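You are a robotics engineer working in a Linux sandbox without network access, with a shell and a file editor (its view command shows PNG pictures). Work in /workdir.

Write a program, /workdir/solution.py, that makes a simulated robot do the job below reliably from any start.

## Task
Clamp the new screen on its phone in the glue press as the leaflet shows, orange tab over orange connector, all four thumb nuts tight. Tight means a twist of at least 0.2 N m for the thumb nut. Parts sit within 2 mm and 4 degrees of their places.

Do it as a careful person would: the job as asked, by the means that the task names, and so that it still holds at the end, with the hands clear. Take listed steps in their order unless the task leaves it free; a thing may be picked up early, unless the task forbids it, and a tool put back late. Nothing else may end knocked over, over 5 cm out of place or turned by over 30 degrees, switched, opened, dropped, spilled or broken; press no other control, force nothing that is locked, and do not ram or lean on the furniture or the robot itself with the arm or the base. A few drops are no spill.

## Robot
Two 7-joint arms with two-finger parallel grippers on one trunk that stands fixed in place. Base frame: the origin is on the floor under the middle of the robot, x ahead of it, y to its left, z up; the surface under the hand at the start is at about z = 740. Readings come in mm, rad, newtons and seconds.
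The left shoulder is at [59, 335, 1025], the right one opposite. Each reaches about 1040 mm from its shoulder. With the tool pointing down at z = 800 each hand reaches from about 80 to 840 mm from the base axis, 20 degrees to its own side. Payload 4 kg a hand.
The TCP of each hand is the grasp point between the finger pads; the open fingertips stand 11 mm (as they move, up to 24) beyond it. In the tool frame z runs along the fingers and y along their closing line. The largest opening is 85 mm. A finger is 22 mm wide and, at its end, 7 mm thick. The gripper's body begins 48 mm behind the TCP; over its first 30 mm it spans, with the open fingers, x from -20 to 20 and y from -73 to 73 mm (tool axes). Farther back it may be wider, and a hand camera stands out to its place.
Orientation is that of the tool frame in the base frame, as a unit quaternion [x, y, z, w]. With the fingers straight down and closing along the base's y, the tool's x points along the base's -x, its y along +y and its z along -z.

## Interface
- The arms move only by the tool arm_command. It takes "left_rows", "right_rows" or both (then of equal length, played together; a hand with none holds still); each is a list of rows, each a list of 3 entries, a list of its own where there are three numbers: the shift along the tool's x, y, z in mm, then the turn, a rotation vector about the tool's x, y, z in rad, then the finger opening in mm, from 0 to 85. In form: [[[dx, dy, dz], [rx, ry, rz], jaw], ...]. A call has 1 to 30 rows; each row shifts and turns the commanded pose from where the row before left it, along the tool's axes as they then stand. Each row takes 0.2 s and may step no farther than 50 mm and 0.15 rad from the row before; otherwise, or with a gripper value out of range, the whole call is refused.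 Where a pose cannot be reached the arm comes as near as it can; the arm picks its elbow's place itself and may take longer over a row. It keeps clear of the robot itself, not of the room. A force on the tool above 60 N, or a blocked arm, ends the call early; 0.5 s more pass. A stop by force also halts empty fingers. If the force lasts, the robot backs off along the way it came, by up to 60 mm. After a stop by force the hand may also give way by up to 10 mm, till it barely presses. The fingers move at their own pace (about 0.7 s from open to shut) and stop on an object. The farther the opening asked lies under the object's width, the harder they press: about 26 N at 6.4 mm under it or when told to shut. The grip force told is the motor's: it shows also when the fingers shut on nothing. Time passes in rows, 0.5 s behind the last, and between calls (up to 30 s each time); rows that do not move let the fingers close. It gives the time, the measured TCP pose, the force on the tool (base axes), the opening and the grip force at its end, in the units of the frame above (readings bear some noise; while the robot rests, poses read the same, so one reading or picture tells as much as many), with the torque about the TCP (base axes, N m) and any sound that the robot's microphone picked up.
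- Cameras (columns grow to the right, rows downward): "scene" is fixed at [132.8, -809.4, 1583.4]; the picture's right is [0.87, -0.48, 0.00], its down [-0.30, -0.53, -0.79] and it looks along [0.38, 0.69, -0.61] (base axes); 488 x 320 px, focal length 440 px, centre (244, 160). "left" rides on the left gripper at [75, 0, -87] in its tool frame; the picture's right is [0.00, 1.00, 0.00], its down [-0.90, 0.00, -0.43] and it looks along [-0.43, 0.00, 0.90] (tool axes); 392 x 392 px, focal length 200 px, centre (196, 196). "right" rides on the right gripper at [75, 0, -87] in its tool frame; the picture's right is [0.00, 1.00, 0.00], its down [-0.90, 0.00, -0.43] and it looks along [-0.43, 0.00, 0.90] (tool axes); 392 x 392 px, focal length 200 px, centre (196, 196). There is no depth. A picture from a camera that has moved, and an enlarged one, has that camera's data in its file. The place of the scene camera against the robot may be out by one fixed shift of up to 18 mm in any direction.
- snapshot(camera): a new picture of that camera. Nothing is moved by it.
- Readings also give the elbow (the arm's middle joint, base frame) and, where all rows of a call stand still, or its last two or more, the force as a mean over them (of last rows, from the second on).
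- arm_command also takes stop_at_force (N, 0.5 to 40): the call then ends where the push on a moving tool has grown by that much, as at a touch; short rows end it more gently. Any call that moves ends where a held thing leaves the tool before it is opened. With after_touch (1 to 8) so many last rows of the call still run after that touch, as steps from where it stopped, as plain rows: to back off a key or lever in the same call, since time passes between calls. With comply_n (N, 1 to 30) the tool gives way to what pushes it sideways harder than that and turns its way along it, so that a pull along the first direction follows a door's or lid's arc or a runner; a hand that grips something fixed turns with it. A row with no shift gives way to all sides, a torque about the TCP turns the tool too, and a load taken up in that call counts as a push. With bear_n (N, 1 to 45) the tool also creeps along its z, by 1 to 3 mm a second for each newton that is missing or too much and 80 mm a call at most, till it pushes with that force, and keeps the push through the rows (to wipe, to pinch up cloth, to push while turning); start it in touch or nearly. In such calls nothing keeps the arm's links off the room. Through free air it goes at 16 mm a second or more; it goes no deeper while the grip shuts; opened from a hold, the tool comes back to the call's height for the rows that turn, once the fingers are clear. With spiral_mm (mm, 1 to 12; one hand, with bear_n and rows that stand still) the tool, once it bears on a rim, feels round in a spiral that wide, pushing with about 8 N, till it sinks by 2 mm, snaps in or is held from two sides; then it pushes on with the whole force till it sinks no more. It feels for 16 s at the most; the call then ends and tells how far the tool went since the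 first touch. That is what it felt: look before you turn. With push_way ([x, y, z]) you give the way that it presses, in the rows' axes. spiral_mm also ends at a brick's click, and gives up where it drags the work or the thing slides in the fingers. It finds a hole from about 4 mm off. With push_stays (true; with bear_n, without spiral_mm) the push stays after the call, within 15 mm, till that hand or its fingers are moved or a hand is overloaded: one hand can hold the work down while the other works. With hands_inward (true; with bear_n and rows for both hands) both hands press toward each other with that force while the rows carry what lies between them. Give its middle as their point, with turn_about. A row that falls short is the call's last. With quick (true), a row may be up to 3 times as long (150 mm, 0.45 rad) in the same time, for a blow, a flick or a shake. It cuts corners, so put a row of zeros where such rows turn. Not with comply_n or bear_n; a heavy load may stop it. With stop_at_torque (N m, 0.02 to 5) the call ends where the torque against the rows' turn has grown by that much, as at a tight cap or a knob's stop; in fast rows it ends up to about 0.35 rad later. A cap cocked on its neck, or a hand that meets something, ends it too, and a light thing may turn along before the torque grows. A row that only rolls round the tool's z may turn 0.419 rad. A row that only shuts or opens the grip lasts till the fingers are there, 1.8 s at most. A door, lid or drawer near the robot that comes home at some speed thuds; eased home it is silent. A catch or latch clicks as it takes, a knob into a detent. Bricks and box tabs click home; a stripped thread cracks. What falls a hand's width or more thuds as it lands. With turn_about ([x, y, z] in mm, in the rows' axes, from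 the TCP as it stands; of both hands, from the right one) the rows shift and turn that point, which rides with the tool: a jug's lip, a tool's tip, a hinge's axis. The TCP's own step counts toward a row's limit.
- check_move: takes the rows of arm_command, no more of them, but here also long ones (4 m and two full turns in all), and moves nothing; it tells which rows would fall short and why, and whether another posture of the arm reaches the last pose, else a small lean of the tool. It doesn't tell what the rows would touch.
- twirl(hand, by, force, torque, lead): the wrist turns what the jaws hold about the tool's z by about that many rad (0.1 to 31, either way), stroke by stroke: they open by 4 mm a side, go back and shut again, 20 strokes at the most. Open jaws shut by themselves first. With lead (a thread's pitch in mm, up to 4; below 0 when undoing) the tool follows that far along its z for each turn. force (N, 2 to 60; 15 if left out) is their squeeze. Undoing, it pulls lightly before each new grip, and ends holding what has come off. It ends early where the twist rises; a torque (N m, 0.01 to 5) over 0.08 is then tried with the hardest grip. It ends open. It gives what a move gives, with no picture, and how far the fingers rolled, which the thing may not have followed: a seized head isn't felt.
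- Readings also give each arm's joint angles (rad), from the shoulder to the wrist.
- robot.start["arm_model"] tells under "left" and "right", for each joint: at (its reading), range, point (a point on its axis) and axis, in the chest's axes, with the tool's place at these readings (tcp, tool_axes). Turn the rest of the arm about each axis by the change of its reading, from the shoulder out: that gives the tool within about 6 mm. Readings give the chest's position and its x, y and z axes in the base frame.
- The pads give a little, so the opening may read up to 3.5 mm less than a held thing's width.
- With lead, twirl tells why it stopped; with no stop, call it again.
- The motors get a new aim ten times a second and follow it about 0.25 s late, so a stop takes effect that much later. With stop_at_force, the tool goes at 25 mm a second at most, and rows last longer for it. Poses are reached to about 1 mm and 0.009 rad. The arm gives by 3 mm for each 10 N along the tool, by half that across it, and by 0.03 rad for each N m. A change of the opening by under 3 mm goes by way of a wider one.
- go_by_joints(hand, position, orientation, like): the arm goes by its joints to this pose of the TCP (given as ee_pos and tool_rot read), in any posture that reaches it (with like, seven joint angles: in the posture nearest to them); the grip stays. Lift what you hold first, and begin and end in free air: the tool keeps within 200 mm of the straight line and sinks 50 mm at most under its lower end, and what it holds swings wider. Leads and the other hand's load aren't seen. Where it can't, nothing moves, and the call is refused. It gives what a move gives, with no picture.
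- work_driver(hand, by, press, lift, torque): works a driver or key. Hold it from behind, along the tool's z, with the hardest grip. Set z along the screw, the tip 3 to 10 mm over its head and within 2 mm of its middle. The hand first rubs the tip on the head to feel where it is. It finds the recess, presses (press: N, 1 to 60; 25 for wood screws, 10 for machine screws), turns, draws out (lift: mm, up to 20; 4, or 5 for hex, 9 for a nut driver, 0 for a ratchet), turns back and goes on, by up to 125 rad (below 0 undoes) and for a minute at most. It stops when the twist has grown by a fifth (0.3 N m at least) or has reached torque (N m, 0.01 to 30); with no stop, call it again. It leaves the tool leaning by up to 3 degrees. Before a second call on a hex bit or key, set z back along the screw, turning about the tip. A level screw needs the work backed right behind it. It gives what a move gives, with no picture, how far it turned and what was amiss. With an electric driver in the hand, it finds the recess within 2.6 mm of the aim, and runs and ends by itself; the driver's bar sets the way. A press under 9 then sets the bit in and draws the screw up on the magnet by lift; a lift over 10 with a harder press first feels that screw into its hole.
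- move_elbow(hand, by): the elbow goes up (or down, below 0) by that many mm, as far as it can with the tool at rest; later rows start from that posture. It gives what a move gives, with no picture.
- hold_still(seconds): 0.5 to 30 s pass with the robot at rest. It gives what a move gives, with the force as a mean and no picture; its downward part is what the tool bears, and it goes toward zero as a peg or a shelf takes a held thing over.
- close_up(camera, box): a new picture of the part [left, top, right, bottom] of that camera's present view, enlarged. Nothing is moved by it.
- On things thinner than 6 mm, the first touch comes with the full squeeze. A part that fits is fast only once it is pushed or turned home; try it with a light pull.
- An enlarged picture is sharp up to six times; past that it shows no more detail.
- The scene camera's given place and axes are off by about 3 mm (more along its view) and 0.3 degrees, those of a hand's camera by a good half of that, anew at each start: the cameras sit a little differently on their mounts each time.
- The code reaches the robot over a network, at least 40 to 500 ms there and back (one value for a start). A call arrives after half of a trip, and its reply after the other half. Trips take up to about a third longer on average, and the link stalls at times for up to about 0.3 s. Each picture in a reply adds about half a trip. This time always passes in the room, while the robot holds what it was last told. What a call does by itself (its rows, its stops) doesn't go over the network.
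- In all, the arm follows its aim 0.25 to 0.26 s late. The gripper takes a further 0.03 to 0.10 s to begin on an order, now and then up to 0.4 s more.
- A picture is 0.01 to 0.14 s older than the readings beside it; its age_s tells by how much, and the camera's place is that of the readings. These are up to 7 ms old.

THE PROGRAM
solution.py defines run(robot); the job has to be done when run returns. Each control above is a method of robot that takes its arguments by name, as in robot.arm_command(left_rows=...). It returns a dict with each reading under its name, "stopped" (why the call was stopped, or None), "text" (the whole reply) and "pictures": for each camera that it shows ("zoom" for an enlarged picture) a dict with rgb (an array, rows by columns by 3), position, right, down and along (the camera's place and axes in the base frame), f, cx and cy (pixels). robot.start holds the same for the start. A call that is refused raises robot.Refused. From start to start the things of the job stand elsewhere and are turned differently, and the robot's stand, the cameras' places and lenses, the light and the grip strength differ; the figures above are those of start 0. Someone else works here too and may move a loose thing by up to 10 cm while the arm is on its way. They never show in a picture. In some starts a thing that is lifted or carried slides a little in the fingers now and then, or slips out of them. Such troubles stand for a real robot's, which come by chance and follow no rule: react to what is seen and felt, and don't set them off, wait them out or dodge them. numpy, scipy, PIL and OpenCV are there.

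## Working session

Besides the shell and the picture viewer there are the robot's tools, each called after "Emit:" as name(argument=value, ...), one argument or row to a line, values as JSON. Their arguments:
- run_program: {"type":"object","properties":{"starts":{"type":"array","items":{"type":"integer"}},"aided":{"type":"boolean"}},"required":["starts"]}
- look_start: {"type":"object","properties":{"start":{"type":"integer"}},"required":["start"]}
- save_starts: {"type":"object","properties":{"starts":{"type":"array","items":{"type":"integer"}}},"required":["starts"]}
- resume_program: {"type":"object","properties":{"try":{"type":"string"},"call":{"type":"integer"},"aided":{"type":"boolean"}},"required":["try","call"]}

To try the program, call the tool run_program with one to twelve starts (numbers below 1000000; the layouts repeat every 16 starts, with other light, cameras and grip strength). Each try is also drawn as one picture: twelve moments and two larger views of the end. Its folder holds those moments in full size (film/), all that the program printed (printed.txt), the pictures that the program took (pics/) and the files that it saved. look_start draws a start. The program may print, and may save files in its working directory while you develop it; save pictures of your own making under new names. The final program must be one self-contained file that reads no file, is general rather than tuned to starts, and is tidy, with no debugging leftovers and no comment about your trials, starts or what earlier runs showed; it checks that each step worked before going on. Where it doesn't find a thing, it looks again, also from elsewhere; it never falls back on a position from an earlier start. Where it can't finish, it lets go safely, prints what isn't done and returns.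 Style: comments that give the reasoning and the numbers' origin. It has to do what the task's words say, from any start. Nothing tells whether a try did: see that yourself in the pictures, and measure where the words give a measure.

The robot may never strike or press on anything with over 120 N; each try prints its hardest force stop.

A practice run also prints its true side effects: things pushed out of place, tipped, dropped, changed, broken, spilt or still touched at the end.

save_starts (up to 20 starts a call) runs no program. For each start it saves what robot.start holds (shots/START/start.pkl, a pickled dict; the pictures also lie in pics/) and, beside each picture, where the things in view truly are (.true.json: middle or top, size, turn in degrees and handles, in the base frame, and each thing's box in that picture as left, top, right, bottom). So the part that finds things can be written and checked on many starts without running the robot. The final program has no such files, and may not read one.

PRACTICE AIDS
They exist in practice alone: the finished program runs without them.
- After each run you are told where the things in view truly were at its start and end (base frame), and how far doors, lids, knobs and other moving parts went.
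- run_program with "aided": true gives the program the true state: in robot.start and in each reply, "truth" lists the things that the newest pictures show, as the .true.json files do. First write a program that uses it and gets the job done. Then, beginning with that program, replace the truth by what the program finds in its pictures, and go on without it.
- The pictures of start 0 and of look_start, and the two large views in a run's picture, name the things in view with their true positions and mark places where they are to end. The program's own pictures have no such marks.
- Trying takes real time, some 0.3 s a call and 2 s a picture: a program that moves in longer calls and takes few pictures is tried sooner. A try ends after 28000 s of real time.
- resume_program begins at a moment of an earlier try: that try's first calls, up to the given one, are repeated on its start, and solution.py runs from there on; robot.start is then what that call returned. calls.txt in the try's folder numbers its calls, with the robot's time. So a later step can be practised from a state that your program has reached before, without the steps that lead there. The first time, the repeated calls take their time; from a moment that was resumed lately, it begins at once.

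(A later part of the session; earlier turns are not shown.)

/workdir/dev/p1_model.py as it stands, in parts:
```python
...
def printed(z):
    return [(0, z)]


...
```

```bash
cd /workdir; cat > dev/pr.sh <<'E'
#!/bin/bash
# pr.sh run from to : compact print
sed -E "s/arm_co //; s/\{'stop_at_force': ([0-9.]+)\}/f\1/; s/ el\[[^]]*\] q7 [-0-9.]+//; s/stopped in row/ROW/; s/\((left|right) hand\): the force on the tool changed.*//; s/ +/ /g; s/ \{\}//" /workdir/runs/$1*/printed.txt | sed -n "$2,$3p" | cut -c1-${4:-170}
E
chmod +x dev/pr.sh; grep -n "==\|TROUBLE" runs/009_start0/printed.txt | cut -c1-150; dev/pr.sh 009 44 175
```

```text
1:== 0 look the bench over call 0 t 0 real 0 cpu 1
57:== 1 mould into the press call 28 t 60 real 73 cpu 14
125:== 2 phone into the mould call 82 t 140 real 180 cpu 20
164:== 3 screen onto the phone call 116 t 180 real 250 cpu 21
273:  TROUBLE the screen does not go into its place call 221
296:== 3 screen onto the phone call 237 t 315 real 471 cpu 29
313:  TROUBLE the screen is not in the fingers call 250
332:== 3 screen onto the phone call 262 t 358 real 514 cpu 35
355:  TROUBLE the screen is not in the fingers call 281
375:== 3 screen onto the phone call 293 t 407 real 560 cpu 42
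404:  TROUBLE the screen is not in the fingers call 318
423:== 3 screen onto the phone call 330 t 468 real 613 cpu 49
437:  TROUBLE the screen is not in the fingers call 338
457:== 3 screen onto the phone call 350 t 507 real 645 cpu 55
475:  TROUBLE the screen is not in the fingers call 362
 mould [783.95 178.65 739.71] yaw 88.54 tilt [-0. -0.]
 phone [638.29 315.82 752.41] yaw -89.42 tilt [-0. -0.]
 screen [549.7 316.33 752.41] yaw -90.40 tilt [0. 0.]
 pressure pad [549.01 129.43 739.71] yaw 170.85 tilt [ 0. -0.]
 press plate [ 682.02 -118.21 739.71] yaw 79.47 tilt [0. 0.]
 rubber buffer [ 644.92 -223.14 739.71] yaw -90.16 tilt [-0. 0.]
 rubber buffer [590.96 -6.93 739.71] yaw -90.16 tilt [-0. 0.]
 rubber buffer [544.05 -0.77 731.81] yaw -88.93 tilt [ 7.18 18.25]
 rubber buffer [539.35 55.91 739.71] yaw -90.16 tilt [0. 0.]
 thumb nut [ 486.27 -240.02 739.71] yaw -90.16 tilt [0. 0.]
 thumb nut [476.75 202.99 739.71] yaw -90.16 tilt [ 0. -0.]
 thumb nut [641.04 201.43 739.71] yaw -90.16 tilt [ 0. -0.]
 thumb nut [670.37 -3.81 739.71] yaw -90.16 tilt [-0. -0.]
== 1 mould into the press call 28 t 60 real 73 cpu 14
 plan mould [783.95 178.65] left cost 6.26 lean 10 hold [11.36 0. 21.94] rolls 1.74 1.91
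 #29 t71.8 l n2 p[675.6 100.1 861.9] w70.4 g0.0 F[ 0.3 0.6 -1.2] T[ 0. 0.02 -0.01] 
 #30 t74.0 l n6 p[783.4 189.4 859.9] w70.4 g0.0 F[ 0. -0.8 0.2] T[-0.02 -0.01 -0.01] 
 fit mould v[31] [782.26 178.48 739.71] yaw 90.75 tilt [ 0. -0.] share 0.58 moved [-0.22 1.69 0. ]
 fit mould v[31] [782.6 178.66 742.98] yaw 90.43 tilt [-0.01 -3.29] share 1.00 moved [-0.03 1.35 3.27]
 plan mould [782.6 178.66] None
 plan mould [782.6 178.66] None
 plan mould [782.6 178.66] left cost 4.45 lean 15 hold [22.15 0. 22.52] rolls 1.76 2.28
 #32 t76.5 l n1 p[782. 200. 860.5] w70.4 g0.1 F[ 0.5 0.1 -0.3] T[-0.05 0.04 0. ] 
 fit mould v[33] [782.42 178.69 739.71] yaw 90.28 tilt [-0. -0.] share 0.58 moved [0.03 0.18 0. ]
 fit mould v[33] [782.3 178.8 742.68] yaw 90.40 tilt [-0.15 -3.27] share 1.00 moved [ 0.14 0.3 -0.3 ]
 plan mould [782.3 178.8] left cost 4.38 lean 15 hold [22.15 0. 22.52] rolls 1.76 2.28
 #34 t81.5 l n17 f6.0 p[782.5 198.1 781.2] w70.4 g0.1 F[ 0.4 -0.1 0.3] T[ 0.01 -0.03 -0.01] 
 fit mould v[33, 35] [782.72 178.71 739.71] yaw 89.94 tilt [ 0. -0.] share 0.58 moved [-0.09 -0.42 0. ]
 fit mould v[33, 35] [782.28 178.81 742.76] yaw 90.42 tilt [-0.24 -3.28] share 1.00 moved [0.01 0.02 0.08]
 fit mould v[35] [782.28 178.83 742.82] yaw 90.43 tilt [-0.25 -3.26] share 1.00 moved [0.02 0. 0.06]
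 #36 t84.1 l n5 f4 p[782. 199.2 766.4] w70.4 g0.1 F[ 0.6 0.2 -1. ] T[ 0.02 0.01 -0.01] 
 #37 t85.7 l n1 p[782. 199.3 766.4] w60.0 g25.5 F[ 0.3 0.6 -0.3] T[-0.03 0.04 0.01] 
 #38 t86.8 l n2 p[782. 199.1 837.8] w60.0 g25.7 F[-0.6 -0.3 -1.1] T[ 0.03 -0.02 0. ] 
 #39 t89.5 l n9 p[529.1 -76.2 836.9] w60.0 g25.0 F[ 0.1 0.2 -1.1] T[-0.02 0.04 -0.03] 
 fit mould v[40] [528.82 -98.78 814.46] yaw 89.70 tilt [-0.25 0.22] share 1.00 moved [-0.14 0. 0.01]
 #41 t93.8 l n15 f6.0 p[530. -79.1 764.3] w60.0 g25.6 F[-0.2 -0.4 -0.5] T[0.04 0.01 0.01] 
 fit mould v[42] [ 529.72 -100.84 742.06] yaw 89.75 tilt [ 0.18 -0.15] share 1.00 moved [-0.01 0.11 -0.11]
 #43 t95.1 l n1 f6.0 p[530.4 -77.9 762.9] w60.0 g24.6 F[-1.5 0.2 -0.7] T[0.03 0. 0. ] 
 #44 t96.0 l n1 f6.0 p[530.1 -77.9 763.9] w60.0 g25.7 F[ 0.7 -0.3 0. ] T[ 0.02 -0.02 -0.02] 
 #45 t98.0 l n5 f3 p[530. -78.6 762.3] w60.0 g25.4 F[-0.4 -1. 0.5] T[0.04 0.02 0.04] ROW 5 
 #46 t99.0 l n1 p[530. -78.2 762.1] w68.1 g0.1 F[-0.4 -0.4 -0.2] T[-0.02 -0.02 0.02] 
 #47 t99.9 l n1 p[529.8 -78.1 780.2] w68.1 g0.0 F[-0.2 -0.5 0.4] T[-0.01 -0.02 0. ] 
 fit mould v[48] [ 530.08 -100.16 739.59] yaw 89.86 tilt [-0.1 -0.31] share 1.00 moved [-0.16 -0.08 -0.12]
 plan mould [ 530.08 -100.16] left cost 0.14 lean 0 hold [ 0. 0. 20.32] rolls 2.31 1.93
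 #49 t102.4 l n2 p[529.6 -77.2 860.6] w70.1 g0.1 F[ 0.3 -0.5 0.3] T[-0.02 0.02 -0.04] 
 #50 t103.7 l n2 p[ 530.7 -100.8 860.9] w70.1 g0.0 F[ 0. -0.2 0.4] T[0.01 0.01 0.03] 
 fit mould v[51] [530.18 -99.86 739.71] yaw 89.85 tilt [-0. -0.] share 1.00 moved [ 0.3 -0.11 -0. ]
 plan mould [530.18 -99.86] left cost 0.04 lean 0 hold [ 0. 0. 20.32] rolls 2.31 1.93
 #52 t108.7 l n18 f6.0 p[ 531. -100.5 772.3] w70.1 g0.0 F[-0.3 0.4 0.2] T[-0.01 -0.02 -0.02] 
 fit mould v[51, 53] [530.19 -99.92 739.72] yaw 89.85 tilt [-0. -0.] share 1.00 moved [-0.05 -0. 0. ]
 fit mould v[53] [530.19 -99.94 739.75] yaw 89.85 tilt [-0.01 -0.11] share 1.00 moved [-0.03 -0. 0.03]
 #54 t111.0 l n5 f4 p[ 530. -100. 759.7] w70.1 g0.0 F[ 0.3 -0.2 0.2] T[ 0. -0.04 0.04] 
 #55 t112.3 l n1 p[ 530. -100.1 759.8] w59.9 g21.0 F[-1.1 -0.7 0. ] T[ 0. 0.02 -0.01] 
 #56 t113.5 l n2 p[529.7 -99.4 835.2] w59.9 g21.3 F[ 0.2 -0.1 0. ] T[-0.03 -0.01 0.03] 
 #57 t115.6 l n6 p[675.4 100.7 834.4] w59.9 g21.5 F[ 0.1 1.5 -0.2] T[0.01 0.03 0.02] 
 fit mould v[58] [675.43 101.24 814.33] yaw 89.84 tilt [-0.1 -0.41] share 1.00 moved [-0.05 0.26 -0.02]
 #59 t119.3 l n12 f6.0 p[674.4 99.6 778.9] w59.9 g21.1 F[-0.3 -0.3 -0.6] T[-0.01 0.03 -0.02] 
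 fit mould v[60] [674.39 99.19 759.48] yaw 89.82 tilt [ 0.14 -0.02] share 1.00 moved [-0.05 0.02 0.16]
 #61 t120.5 l n1 f6.0 p[675.2 100.4 777.1] w59.9 g21.2 F[ 0.3 0. -1.3] T[0.02 0. 0. ] 
 #62 t122.0 l n5 f3 p[675.8 100. 774.9] w59.9 g22.0 F[-0.4 -0.1 0.2] T[ 0.06 -0.04 0. ] ROW 4 
 #63 t122.9 l n1 f6.0 p[675.8 100.1 778. ] w59.9 g21.3 F[ 0.7 0.1 -0.7] T[-0.01 -0.04 -0.02] 
 fit mould v[64] [675.74 100.11 758.21] yaw 89.86 tilt [0.15 0.04] share 1.00 moved [ 0.04 0.03 -0.02]
 #65 t124.2 l n1 f6.0 p[675.1 99.8 777.8] w59.9 g21.4 F[ 0.4 0.7 -0.5] T[ 0.05 0.01 -0.01] 
 #66 t125.1 l n1 f6.0 p[674.8 101.7 775.9] w59.9 g20.6 F[-0.2 -0.1 -0.9] T[-0.02 0.03 0. ] 
 #67 t126.0 l n1 f6.0 p[675.1 99.5 777.2] w59.9 g20.6 F[ 0.1 0.1 -0.4] T[-0.02 -0.01 0. ] 
 #68 t126.9 l n1 f6.0 p[675.9 100.5 777. ] w59.9 g21.4 F[ 0.4 -0.2 -1.3] T[ 0. -0.02 0.02] 
 #69 t127.7 l n1 f6.0 p[674.2 99.8 776.4] w59.9 g21.0 F[-0.1 0.1 -0.6] T[ 0.02 0.02 -0.02] 
 #70 t128.6 l n1 f6.0 p[674.9 101.1 777.4] w59.9 g21.1 F[ 0.9 0.9 -1.3] T[-0.02 0.02 -0.01] 
 #71 t129.5 l n1 f6.0 p[675.6 100.1 776.5] w59.9 g22.0 F[-0.7 0. -0.5] T[-0.01 0. -0.01] 
 #72 t130.4 l n1 f6.0 p[675.7 100.2 776.8] w59.9 g21.0 F[ 0.2 -0.3 -0.9] T[-0.01 -0.02 -0.03] 
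 #73 t131.3 l n1 f6.0 p[674.5 100.9 777.1] w59.9 g21.2 F[-0.2 0.2 -0.9] T[-0.02 0. 0.01] 
 #74 t132.3 l n1 f6.0 p[675.2 99.2 776.7] w59.9 g21.0 F[ 0.5 0. -0.8] T[-0.01 0.03 -0.04] 
 #75 t133.3 l n1 f6.0 p[674.7 100.9 777.1] w59.9 g20.8 F[ 0.3 0.3 -0.5] T[-0.02 0.02 0.01] 
 #76 t134.2 l n1 f6.0 p[675.6 100. 776.9] w59.9 g21.0 F[0.5 0.2 0.6] T[-0.01 0.04 0. ] 
 #77 t135.1 l n1 f6.0 p[674.5 101. 776.6] w59.9 g21.4 F[ 0.6 0.8 -0.8] T[-0.01 0.03 -0.03] 
 #78 t136.6 l n4 f3 p[674.8 100. 772.9] w59.9 g21.4 F[ 0.1 -0.9 -0.3] T[-0.02 -0.02 -0.01] 
 #79 t137.9 l n3 f6 p[675. 99.9 771.8] w59.9 g21.0 F[-1.4 0.3 3.4] T[0.04 0.02 0.02] 
 #80 t139.4 l n1 p[675. 99.9 771.8] w68.3 g0.1 F[ 0.2 -0.7 0.2] T[ 0.02 0. -0.02] 
 #81 t140.3 l n1 p[674. 100.6 786.2] w68.3 g0.0 F[ 0.1 0. -0.6] T[ 0.02 -0.04 0.02] 
 fit mould v[82] [674.87 100.63 751.82] yaw 89.93 tilt [-0.12 0.07] share 1.00 moved [0.29 0.11 0.11]
 -> mould [-0.29 -0.11 0.11] [674.87 100.63 751.82] yaw 89.93 tilt [-0.12 0.07]
== 2 phone into the mould call 82 t 140 real 180 cpu 20
 plan phone [638.29 315.82] left cost -0.77 lean 0 hold [-0. 0. 22.32] rolls 1.61 1.93
 #83 t141.8 l n2 p[674.2 100.6 862.6] w62.1 g0.0 F[-0.4 0.2 -0.5] T[ 0. -0.04 -0.01] 
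 #84 t143.5 l n5 p[637.6 315.7 858.8] w62.1 g0.0 F[-0.3 -0.6 -0.1] T[ 0.03 -0.02 -0.02] 
 fit phone v[85] [640.06 315.2 752.41] yaw -90.39 tilt [-0. -0.] share 1.00 moved [0.64 1.77 0. ]
 plan phone [640.06 315.2 ] left cost -0.80 lean 0 hold [-0. 0. 22.32] rolls 1.59 1.93
 #86 t147.7 l n15 f6.0 p[641. 315.9 787. ] w62.1 g0.1 F[ 0.5 0.7 -0.7] T[0. 0.01 0. ] 
 fit phone v[85, 87] [640.04 315.12 752.41] yaw -90.38 tilt [-0. 0.] share 1.00 moved [ 0.08 -0.03 -0. ]
 fit phone v[87] [639.99 315.19 752.22] yaw -90.36 tilt [-0.02 -0.04] share 1.00 moved [-0.07 -0.04 -0.19]
 #88 t149.9 l n5 f4 p[640.9 314.9 775.3] w62.1 g0.2 F[-0.1 -0.2 -0.8] T[ 0.03 0.01 -0.01] 
 #89 t150.8 l n1 f6.0 p[640. 315.6 774.7] w62.1 g0.1 F[ 0.2 -0.3 -0.5] T[ 0.02 0.01 -0.01] 
 #90 t152.1 l n1 p[640. 315.4 774.6] w51.7 g22.0 F[ 0.4 -0.2 0.1] T[ 0. -0.03 -0.01] 
 #91 t153.2 l n2 p[639.7 315.2 837.2] w51.7 g21.2 F[-0.4 0.2 -1.3] T[ 0. 0.01 -0.02] 
 #92 t154.8 l n5 p[674.2 100.4 836.4] w51.7 g21.1 F[-0.2 0.9 -2.2] T[-0.03 0.07 0.01] 
 fit phone v[93] [673.88 99.94 813.65] yaw -89.96 tilt [ 0.13 -0.16] share 1.00 moved [-0.2 -0.13 -0.31]
 #94 t157.9 l n10 f6.0 p[676.8 101. 785.7] w51.7 g21.1 F[ 0.5 0.3 -1.5] T[-0.01 0.01 -0.04] 
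 fit phone v[95] [676.69 100.65 763.29] yaw -89.97 tilt [0.33 0.22] share 0.99 moved [ 0. -0.01 -0.03]
 #96 t159.2 l n1 f6.0 p[674.8 100.3 785.3] w51.7 g21.1 F[ 0.2 0.7 -0.7] T[0. 0.01 0. ] 
 #97 t160.1 l n1 f6.0 p[674.9 100.3 785.3] w51.7 g21.0 F[-1. 0. -0.3] T[-0.01 0. 0.02] 
 #98 t160.9 l n1 f6.0 p[675. 100.8 784.4] w51.7 g21.1 F[-0.4 -0.4 -0.5] T[0.02 0.01 0. ] 
 #99 t161.8 l n1 f6.0 p[674.9 100.9 785. ] w51.7 g21.4 F[-0.1 0.8 -0.9] T[-0.02 0.01 -0.02] 
 #100 t163.5 l n5 f3 p[675. 100.7 781.5] w51.7 g20.9 F[-1. -0.6 1.5] T[0.06 0.04 0.08] 
 #101 t165.0 l n4 f6 p[675.1 100.5 780.4] w51.7 g21.4 F[-2.3 -1.1 6.1] T[0.1 0.13 0.01] 
 #102 t166.1 l n2 f6.0 p[675.1 100.7 780.7] w51.7 g21.4 F[-1.4 -3.1 -0.6] T[-0.02 0.05 -0.02] 
 fit phone v[103] [675.13 100.62 758.46] yaw -90.07 tilt [-0.22 -1.14] share 1.00 moved [-0.06 -0. 0.05]
 #104 t167.4 l n1 f6.0 p[675.2 102. 785.3] w51.7 g21.6 F[ 0. -0.2 -0.7] T[-0.01 0. 0.03] 
 #105 t168.3 l n1 f6.0 p[674.7 100.8 785. ] w51.7 g21.3 F[-1. -0.6 -1. ] T[0. 0. 0.02] 
 #106 t169.1 l n1 f6.0 p[674.6 100.7 785. ] w51.7 g21.3 F[ 0.2 -0.3 -1.4] T[0.01 0. 0.01] 
 #107 t170.0 l n1 f6.0 p[674.7 100.6 784.8] w51.7 g21.3 F[ 0.1 0.3 -1.7] T[-0.03 0.03 -0.01] 
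 #108 t170.9 l n1 f6.0 p[675.3 101.7 785.3] w51.7 g21.2 F[-0.7 0.3 -1.2] T[-0.02 0.01 -0.01] 
 #109 t171.9 l n1 f6.0 p[674.5 100.5 784.2] w51.7 g21.1 F[ 0.3 0.3 -0.9] T[ 0.02 0.05 -0.01] 
 #110 t172.8 l n1 f6.0 p[674.9 100.7 785.3] w51.7 g21.3 F[ 0.4 0.6 -0.9] T[-0.01 0.04 0.01] 
 #111 t173.7 l n1 f6.0 p[674.9 101.1 784.8] w51.7 g20.9 F[ 1.1 -0.5 -0.6] T[-0.01 -0.02 0.01] 
 #112 t175.4 l n5 f3 p[674.9 100.8 781.6] w51.7 g21.5 F[ 0. -1. 0.6] T[0.09 0.02 0.02] 
 #113 t177.2 l n4 f6 p[675. 100.9 779.4] w51.7 g21.4 F[0.4 0. 1.1] T[-0.02 0.01 0.02] ROW 4 
 #114 t178.5 l n1 p[674.9 101. 779.3] w60.4 g0.1 F[ 0.6 -1. 0.3] T[ 0. -0.02 0. ] 
 #115 t179.5 l n1 p[675. 100.7 795.3] w60.4 g0.0 F[ 0.2 -0.2 -0.1] T[-0.02 0.03 -0.01] 
 fit phone v[116] [674.78 100.47 757.12] yaw -90.16 tilt [-0.05 -0.22] share 1.00 moved [ 0.16 -0.09 0.41]
 -> phone [-0.13 -0.2 5.41] [674.78 100.47 757.12] yaw -90.16 tilt [-0.05 -0.22]
== 3 screen onto the phone call 116 t 180 real 250 cpu 21
 plan screen [549.7 316.33] left cost -0.77 lean 0 hold [-0. 0. 21.94] rolls 1.59 1.93
 #117 t181.1 l n2 p[675.1 101.8 861.5] w58.8 g0.1 F[0.3 0.5 0.8] T[-0.03 -0.02 0.01] 
 #118 t182.9 l n6 p[549.6 315.2 861.8] w58.8 g0.0 F[0.5 0.7 0.7] T[0.05 0.04 0. ] 
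 fit screen v[119] [550.21 315.35 752.42] yaw -90.36 tilt [-0. -0.] share 1.00 moved [0.98 0.51 0. ]
 plan screen [550.21 315.35] left cost -0.80 lean 0 hold [-0. 0. 21.94] rolls 1.59 1.93
 #120 t187.5 l n17 f6.0 p[549.4 315.4 781. ] w58.8 g0.1 F[-0.5 -0.3 0.2] T[ 0. -0.01 0. ] 
 fit screen v[119, 121] [550.12 315.4 752.42] yaw -90.40 tilt [-0. -0.] share 0.94 moved [-0.05 -0.08 0.01]
 fit screen v[121] [550.03 315.44 752.39] yaw -90.39 tilt [-0.05 -0.01] share 0.88 moved [-0.04 -0.09 -0.02]
 #122 t189.4 l n3 f4 p[549.2 315.7 774.6] w58.8 g0.1 F[ 0. -0.3 0.2] T[-0.01 -0.01 -0.02] 
 #123 t190.3 l n1 f6.0 p[551.2 316. 774. ] w58.8 g0.0 F[-0.2 -0.7 0.5] T[-0.02 0. -0.01] 
 #124 t191.2 l n1 f6.0 p[550.5 314.7 774.1] w58.8 g0.1 F[ 0.8 0.3 -0.5] T[-0.04 -0.02 0.02] 
```

```bash
cd /workdir; wc -l dev/*.py; cat dev/p1_model.py
```

```text
    60 dev/an1.py
    28 dev/an2.py
    39 dev/an3.py
    41 dev/an4.py
    20 dev/an5.py
    41 dev/an6.py
    53 dev/base0.py
    16 dev/build.py
    94 dev/hooks.py
    11 dev/layouts.py
    40 dev/off.py
   308 dev/p1_model.py
   278 dev/p2_vision.py
   173 dev/p3_arm.py
   286 dev/p4_plan.py
   459 dev/p5_job.py
    31 dev/t1.py
    19 dev/t2.py
     8 dev/t3.py
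    39 dev/t4.py
    10 dev/t5.py
     6 dev/t6.py
  2060 total
"""Clamp a new screen on its phone in the glue press.

The leaflet's order is: mould, phone, screen, pressure pad, press plate, four rubber buffers,
four thumb nuts. The hand cameras first survey the bench and are calibrated on the press. Each
part is then looked at closely, gripped, measured in the fingers, lowered by feel and looked at
again in its place. Last, the nuts are tightened crosswise against the wrist's torque reading.

Lengths are in mm, angles in rad, forces in N. A pose is a 4 x 4 matrix in the base frame.
"""
from dataclasses import dataclass
from functools import lru_cache
from itertools import product

import cv2
import numpy as np
from scipy.ndimage import gaussian_filter1d, map_coordinates
from scipy.spatial.transform import Rotation

# ------------------------------------------------------------------------------------------------
# Poses
# ------------------------------------------------------------------------------------------------

UP = np.array([0.0, 0.0, 1.0])


def rotation(vector):
    return cv2.Rodrigues(np.array(vector, float))[0]


def pose_of(position=(0, 0, 0), axes=np.eye(3)):
    pose = np.eye(4)
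    pose[:3, :3], pose[:3, 3] = axes, position
    return pose


def level_pose(x=0.0, y=0.0, z=0.0, yaw=0.0):
    return pose_of((x, y, z), rotation(yaw * UP))


def shifted(pose, shift):
    """The pose moved along the base axes."""
    return pose_of(pose[:3, 3] + shift, pose[:3, :3])


def nudged(pose, change):
    """The pose after a shift and a turn (six numbers) along its own axes."""
    return pose @ pose_of(change[:3], rotation(change[3:]))


def raised(pose, height):
    return shifted(pose, height * UP)


def change_between(pose, other):
    """The shift and turn that nudge the one pose into the other."""
    step = inverse(pose) @ other
    return np.r_[step[:3, 3], Rotation.from_matrix(step[:3, :3]).as_rotvec()]


def inverse(pose):
    return np.linalg.inv(pose)


def carry(pose, points):
    """Points given in the pose's own frame, in the frame that the pose is given in."""
    return np.asarray(points, float) @ pose[:3, :3].T + pose[:3, 3]


def yaw_of(pose):
    return np.arctan2(pose[1, 0], pose[0, 0])


def tilt_of(pose):
    return np.arccos(np.clip(pose[2, 2], -1, 1))


def wrapped(angle, period=2 * np.pi):
    return (angle + period / 2) % period - period / 2


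def apart(pose, other):
    """Distance as seen from above."""
    return np.linalg.norm(pose[:2, 3] - other[:2, 3])


def ramp(value, low, high):
    return np.clip((value - low) / (high - low), 0, 1)


# ------------------------------------------------------------------------------------------------
# The parts. Outlines were measured in calibrated close-ups, heights by touch. A part's frame has
# its origin in the middle of its underside, x along its length (towards the orange end) and z up.
# ------------------------------------------------------------------------------------------------

@dataclass
class Edges:
    """Points on edges that have one colour on their inner side."""
    colour: str
    points: np.ndarray   # x, y
    normals: np.ndarray  # pointing outward
    section: list        # corners of the wall under these points: (mm outward, z)


def side(colour, start, end, section, pitch=5.0):
    """A straight edge; the inside lies to the left on the way from start to end."""
    start, end = np.array(start, float), np.array(end, float)
    length = np.linalg.norm(end - start)
    points = np.linspace(start, end, max(3, int(length / pitch) + 1))
    dx, dy = (end - start) / length
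    return Edges(colour, points, np.tile([dy, -dx], (len(points), 1)), section)


def joined(pieces):
    return Edges(pieces[0].colour, np.vstack([p.points for p in pieces]),
                 np.vstack([p.normals for p in pieces]), pieces[0].section)


def rectangle(colour, x0, x1, y, section, corner=2.0, pitch=5.0):
    return joined([side(colour, (x0 + corner, -y), (x1 - corner, -y), section, pitch),
                   side(colour, (x1, corner - y), (x1, y - corner), section, pitch),
                   side(colour, (x1 - corner, y), (x0 + corner, y), section, pitch),
                   side(colour, (x0, y - corner), (x0, corner - y), section, pitch)])


def circle(colour, radius, section, count=48, middle=(0, 0)):
    angles = np.arange(count) * 2 * np.pi / count
    normals = np.stack([np.cos(angles), np.sin(angles)], 1)
    return Edges(colour, np.add(middle, radius * normals), normals, section)


def mirrored(edges):
    """The edges and their mirror images in the other three quadrants."""
    return joined([Edges(edges.colour, edges.points * sign, edges.normals * sign, edges.section)
                   for sign in ((1, 1), (-1, 1), (1, -1), (-1, -1))])


def wall(height):
    return [(0, 0), (0, height)]


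def printed(z):
    return [(0, z)]


@dataclass(eq=False)
class Kind:
    """What is known beforehand about one sort of part."""
    name: str
    size: tuple            # length, width, height
    edges: list
    spot: tuple            # colour and x, y of a patch from which the search for it starts
    period: float = np.pi  # it is the same after this turn; 0 for a round part
    grip: float = 0.0      # width between the fingers
    tips: float = 0.0      # height of the fingertips over its underside when it is gripped
    posts: tuple = ()      # x, y, radius and top of round things that stand on it

    @property
    def round(self):
        return self.period == 0


QUADRANTS = [(1, 1), (-1, -1), (1, -1), (-1, 1)]  # crosswise, the order for tightening

# The press's frame lies in the top of its base, with x along the phone.
BASE_HEIGHT = 12.0
STUDS = [(44.0 * a, 46.5 * b) for a, b in QUADRANTS]
RIVETS = [(77.0 * a, 55.0 * b) for a, b in QUADRANTS]
STUD_HEIGHT, SHOULDER_HEIGHT, GUIDE_HEIGHT = 49.1, 22.0, 4.0
BOARD_HEIGHT, PEDESTAL_HEIGHT = 5.7, 12.7  # the parts board, and its rests for phone and screen
MOULD_FLOOR, PHONE_FLOOR = 5.0, 7.3
KNOB_RADIUS, KNOB_TOP = 12.0, 32.0
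PITCH = 1.0  # M6 thread

RIVET_EDGES = joined([circle('metal', 3.9, printed(0.4), 16, rivet) for rivet in RIVETS])
PRESS = Kind('press', (174, 130, 0), spot=('metal', RIVETS[0]),
             edges=[RIVET_EDGES, rectangle('shaded', -87, 87, 65, printed(0), 8, 12)],
             posts=tuple((*stud, *post) for stud in STUDS
                         for post in ((3, STUD_HEIGHT), (6, SHOULDER_HEIGHT))))
BOARD = Kind('parts board', (160, 270, BOARD_HEIGHT), spot=('metal', (65, 120)),
             edges=[rectangle('metal', -80, 80, 135, wall(BOARD_HEIGHT), 8, 12)])
MOULD = Kind('mould', (126, 60, 9.5), spot=('green', (0, 0)), grip=60, tips=1.5, edges=[
    mirrored(side('green', (38, 29.9), (2, 29.9), wall(MOULD_FLOOR))),
    mirrored(side('green', (57, 29.9), (45, 29.9), wall(8.5), 4)),
    mirrored(side('green', (62.9, 1), (62.9, 5), wall(MOULD_FLOOR))),
    mirrored(side('green', (62.9, 13), (62.9, 25), wall(MOULD_FLOOR) + [(-1.2, 8.5)], 4))])
PHONE = Kind('phone', (116, 52, 8.4), spot=('yellow', (47, 0)), period=2 * np.pi, grip=52, tips=1.8,
             edges=[rectangle('yellow', 39.65, 53.8, 9.0, printed(PHONE_FLOOR), pitch=2.5),
                    rectangle('dark', -19.85, 33.9, 20.0, printed(PHONE_FLOOR)),
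                    rectangle('green', -49.75, -24.0, 20.0, printed(PHONE_FLOOR), pitch=4)])
SCREEN = Kind('screen', (112.3, 48.6, 2.7), spot=('yellow', (50, 0)), period=2 * np.pi, grip=48.6,
              tips=0.8, edges=[
                  rectangle('yellow', 43.7, 56.1, 9.05, printed(2.7), pitch=2),
                  mirrored(side('dark', (51, 24.3), (2, 24.3), printed(2.6))),
                  mirrored(side('dark', (56.1, 12), (56.1, 20), printed(2.6), 2.5)),
                  side('dark', (-56.1, 9), (-56.1, -9), printed(2.6), 3)])
PAD = Kind('pressure pad', (112, 48, 8.6), spot=('red', (0, 0)), grip=48, tips=2.0,
           edges=[rectangle('red', -55.8, 55.8, 24, wall(8.4), 5, 4)])
PLATE = Kind('press plate', (132, 120, 8), spot=('dark', (0, 0)), grip=2 * KNOB_RADIUS, tips=12.0,
             posts=((0, 0, KNOB_RADIUS, KNOB_TOP),),
             edges=[rectangle('pale', -66, 66, 60, wall(8), 4),
                    circle('dark', KNOB_RADIUS, [(0, 8), (0, KNOB_TOP - 0.5)], 24)])
BUFFER = Kind('rubber buffer', (18, 18, 10), spot=('yellow', (0, 0)), period=0, grip=18, tips=1.8,
              edges=[circle('yellow', 8.95, wall(9.8))])
# The nut's head has twelve sides, 26 mm across the corners, and stands on a neck 4 mm high.
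NUT = Kind('thumb nut', (26, 26, 14), spot=('dark', (0, 0)), period=0, grip=26, tips=2.5,
           edges=[circle('dark', 12.65, [(0, 4.2), (0, 13.7)])])

NEEDED = {MOULD: 1, PHONE: 1, SCREEN: 1, PAD: 1, PLATE: 1, BUFFER: 4, NUT: 4}  # in leaflet order


@dataclass(eq=False)
class Part:
    kind: Kind
    pose: np.ndarray

    @property
    def top(self):
        return max(self.corners()[:, 2].max(), *(self.pose[2, 3] + top for *_, top in self.kind.posts), 0)

    def corners(self, margin=0.0):
        """The corners of a box round the part."""
        length, width, height = self.kind.size
        return carry(self.pose, [(a * (length / 2 + margin), b * (width / 2 + margin), z)
                                 for a, b in QUADRANTS for z in (0, height)])

    def beside(self, points):
        """How far points lie outside the part's outline (below 0: inside), and how far over it."""
        local = carry(inverse(self.pose), points)
        length, width, height = self.kind.size
        if self.kind.round:
            return np.hypot(local[..., 0], local[..., 1]) - length / 2, local[..., 2] - height
        out = abs(local[..., :2]) - (length / 2, width / 2)
        return (np.linalg.norm(np.maximum(out, 0), axis=-1) + np.minimum(out.max(-1), 0),
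                local[..., 2] - height)

    def clearance(self, points):
        """How near the points come to the part, if within 8 mm. Heights count fourfold, being known that much
        better than places."""
        points = points[points[:, 2] < self.top + 2]
        if len(points) == 0:
            return 8.0
        aside, over = self.beside(points)
        gaps = [np.maximum(aside, 4 * over).min()]
        local = carry(inverse(self.pose), points)
        for x, y, radius, top in self.kind.posts:
            aside = np.hypot(local[:, 0] - x, local[:, 1] - y) - radius
            gaps.append(np.maximum(aside, 4 * (local[:, 2] - top)).min())
        return min(gaps)


# ------------------------------------------------------------------------------------------------
# The hand, in the tool's frame
# ------------------------------------------------------------------------------------------------

TOOL_DOWN = np.diag([-1.0, 1.0, -1.0])
CAMERA_PITCH = np.arctan2(0.43, 0.9028)
NOMINAL_MOUNT = pose_of((75, 0, -87.5), np.array([
    [0, 1, 0], [-np.cos(CAMERA_PITCH), 0, -np.sin(CAMERA_PITCH)],
    [-np.sin(CAMERA_PITCH), 0, np.cos(CAMERA_PITCH)]]).T)
FINGER_HALF_WIDTH = 11.0


def tip_reach(opening):
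    """How far the fingertips stand beyond the TCP. They swing on a link 57.5 mm long, whose end
    stands 37 mm out when they are open: 10.8 mm then, 23.9 mm when they are shut."""
    return 10.8 + np.sqrt(57.5 ** 2 - (37 - (85 - opening) / 2) ** 2) - 44.0


def prism(x_range, outline):
    """The 2 x 2 x 2 corners of a body with a four-sided outline in y and z."""
    return np.array([[(x, y, z) for y, z in outline] for x in x_range], float).reshape(2, 2, 2, 3)


def block(x_range, y_range, z_range):
    return prism(x_range, list(product(y_range, z_range)))


def finger_bodies(opening):
    """The pad, its carrier and the links of both fingers."""
    tip, face = tip_reach(opening), opening / 2
    one = [block((-FINGER_HALF_WIDTH, FINGER_HALF_WIDTH), (face, face + 7.5), (tip - 38, tip)),
           prism((-13.5, 13.5), [(face + 3, tip - 48), (face + 6, tip - 19),
                                 (face + 28, tip - 48), (face + 12, tip - 19)]),
           prism((-20, 20), [(7, -78), (face + 2, tip - 39), (70, -78), (face + 31, tip - 46)])]
    return one + [body * (1, -1, 1) for body in one]


PALM = block((-20, 20), (-45, 45), (-78, -48))
HOUSING = block((-40, 40), (-45, 45), (-140, -78))
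CAMERA_BODY = block((50, 105), (-25, 25), (-118, -78))


def filled(body, pitch):
    """Points all through a body, no farther apart than the pitch."""
    for axis in range(3):
        first, last = np.moveaxis(body, axis, 0)
        count = int(np.ceil(np.linalg.norm(last - first, axis=-1).max() / pitch)) + 1
        body = np.linspace(first, last, count, axis=axis)
    return body.reshape(-1, 3)


@lru_cache(maxsize=None)
def hand_points(opening, shut):
    """Points of the hand as it shuts from one opening to another."""
    fingers = [filled(body, 6) for width in (opening, shut) for body in finger_bodies(width)]
    return np.vstack(fingers + [filled(body, 20) for body in (PALM, HOUSING, CAMERA_BODY)])
```

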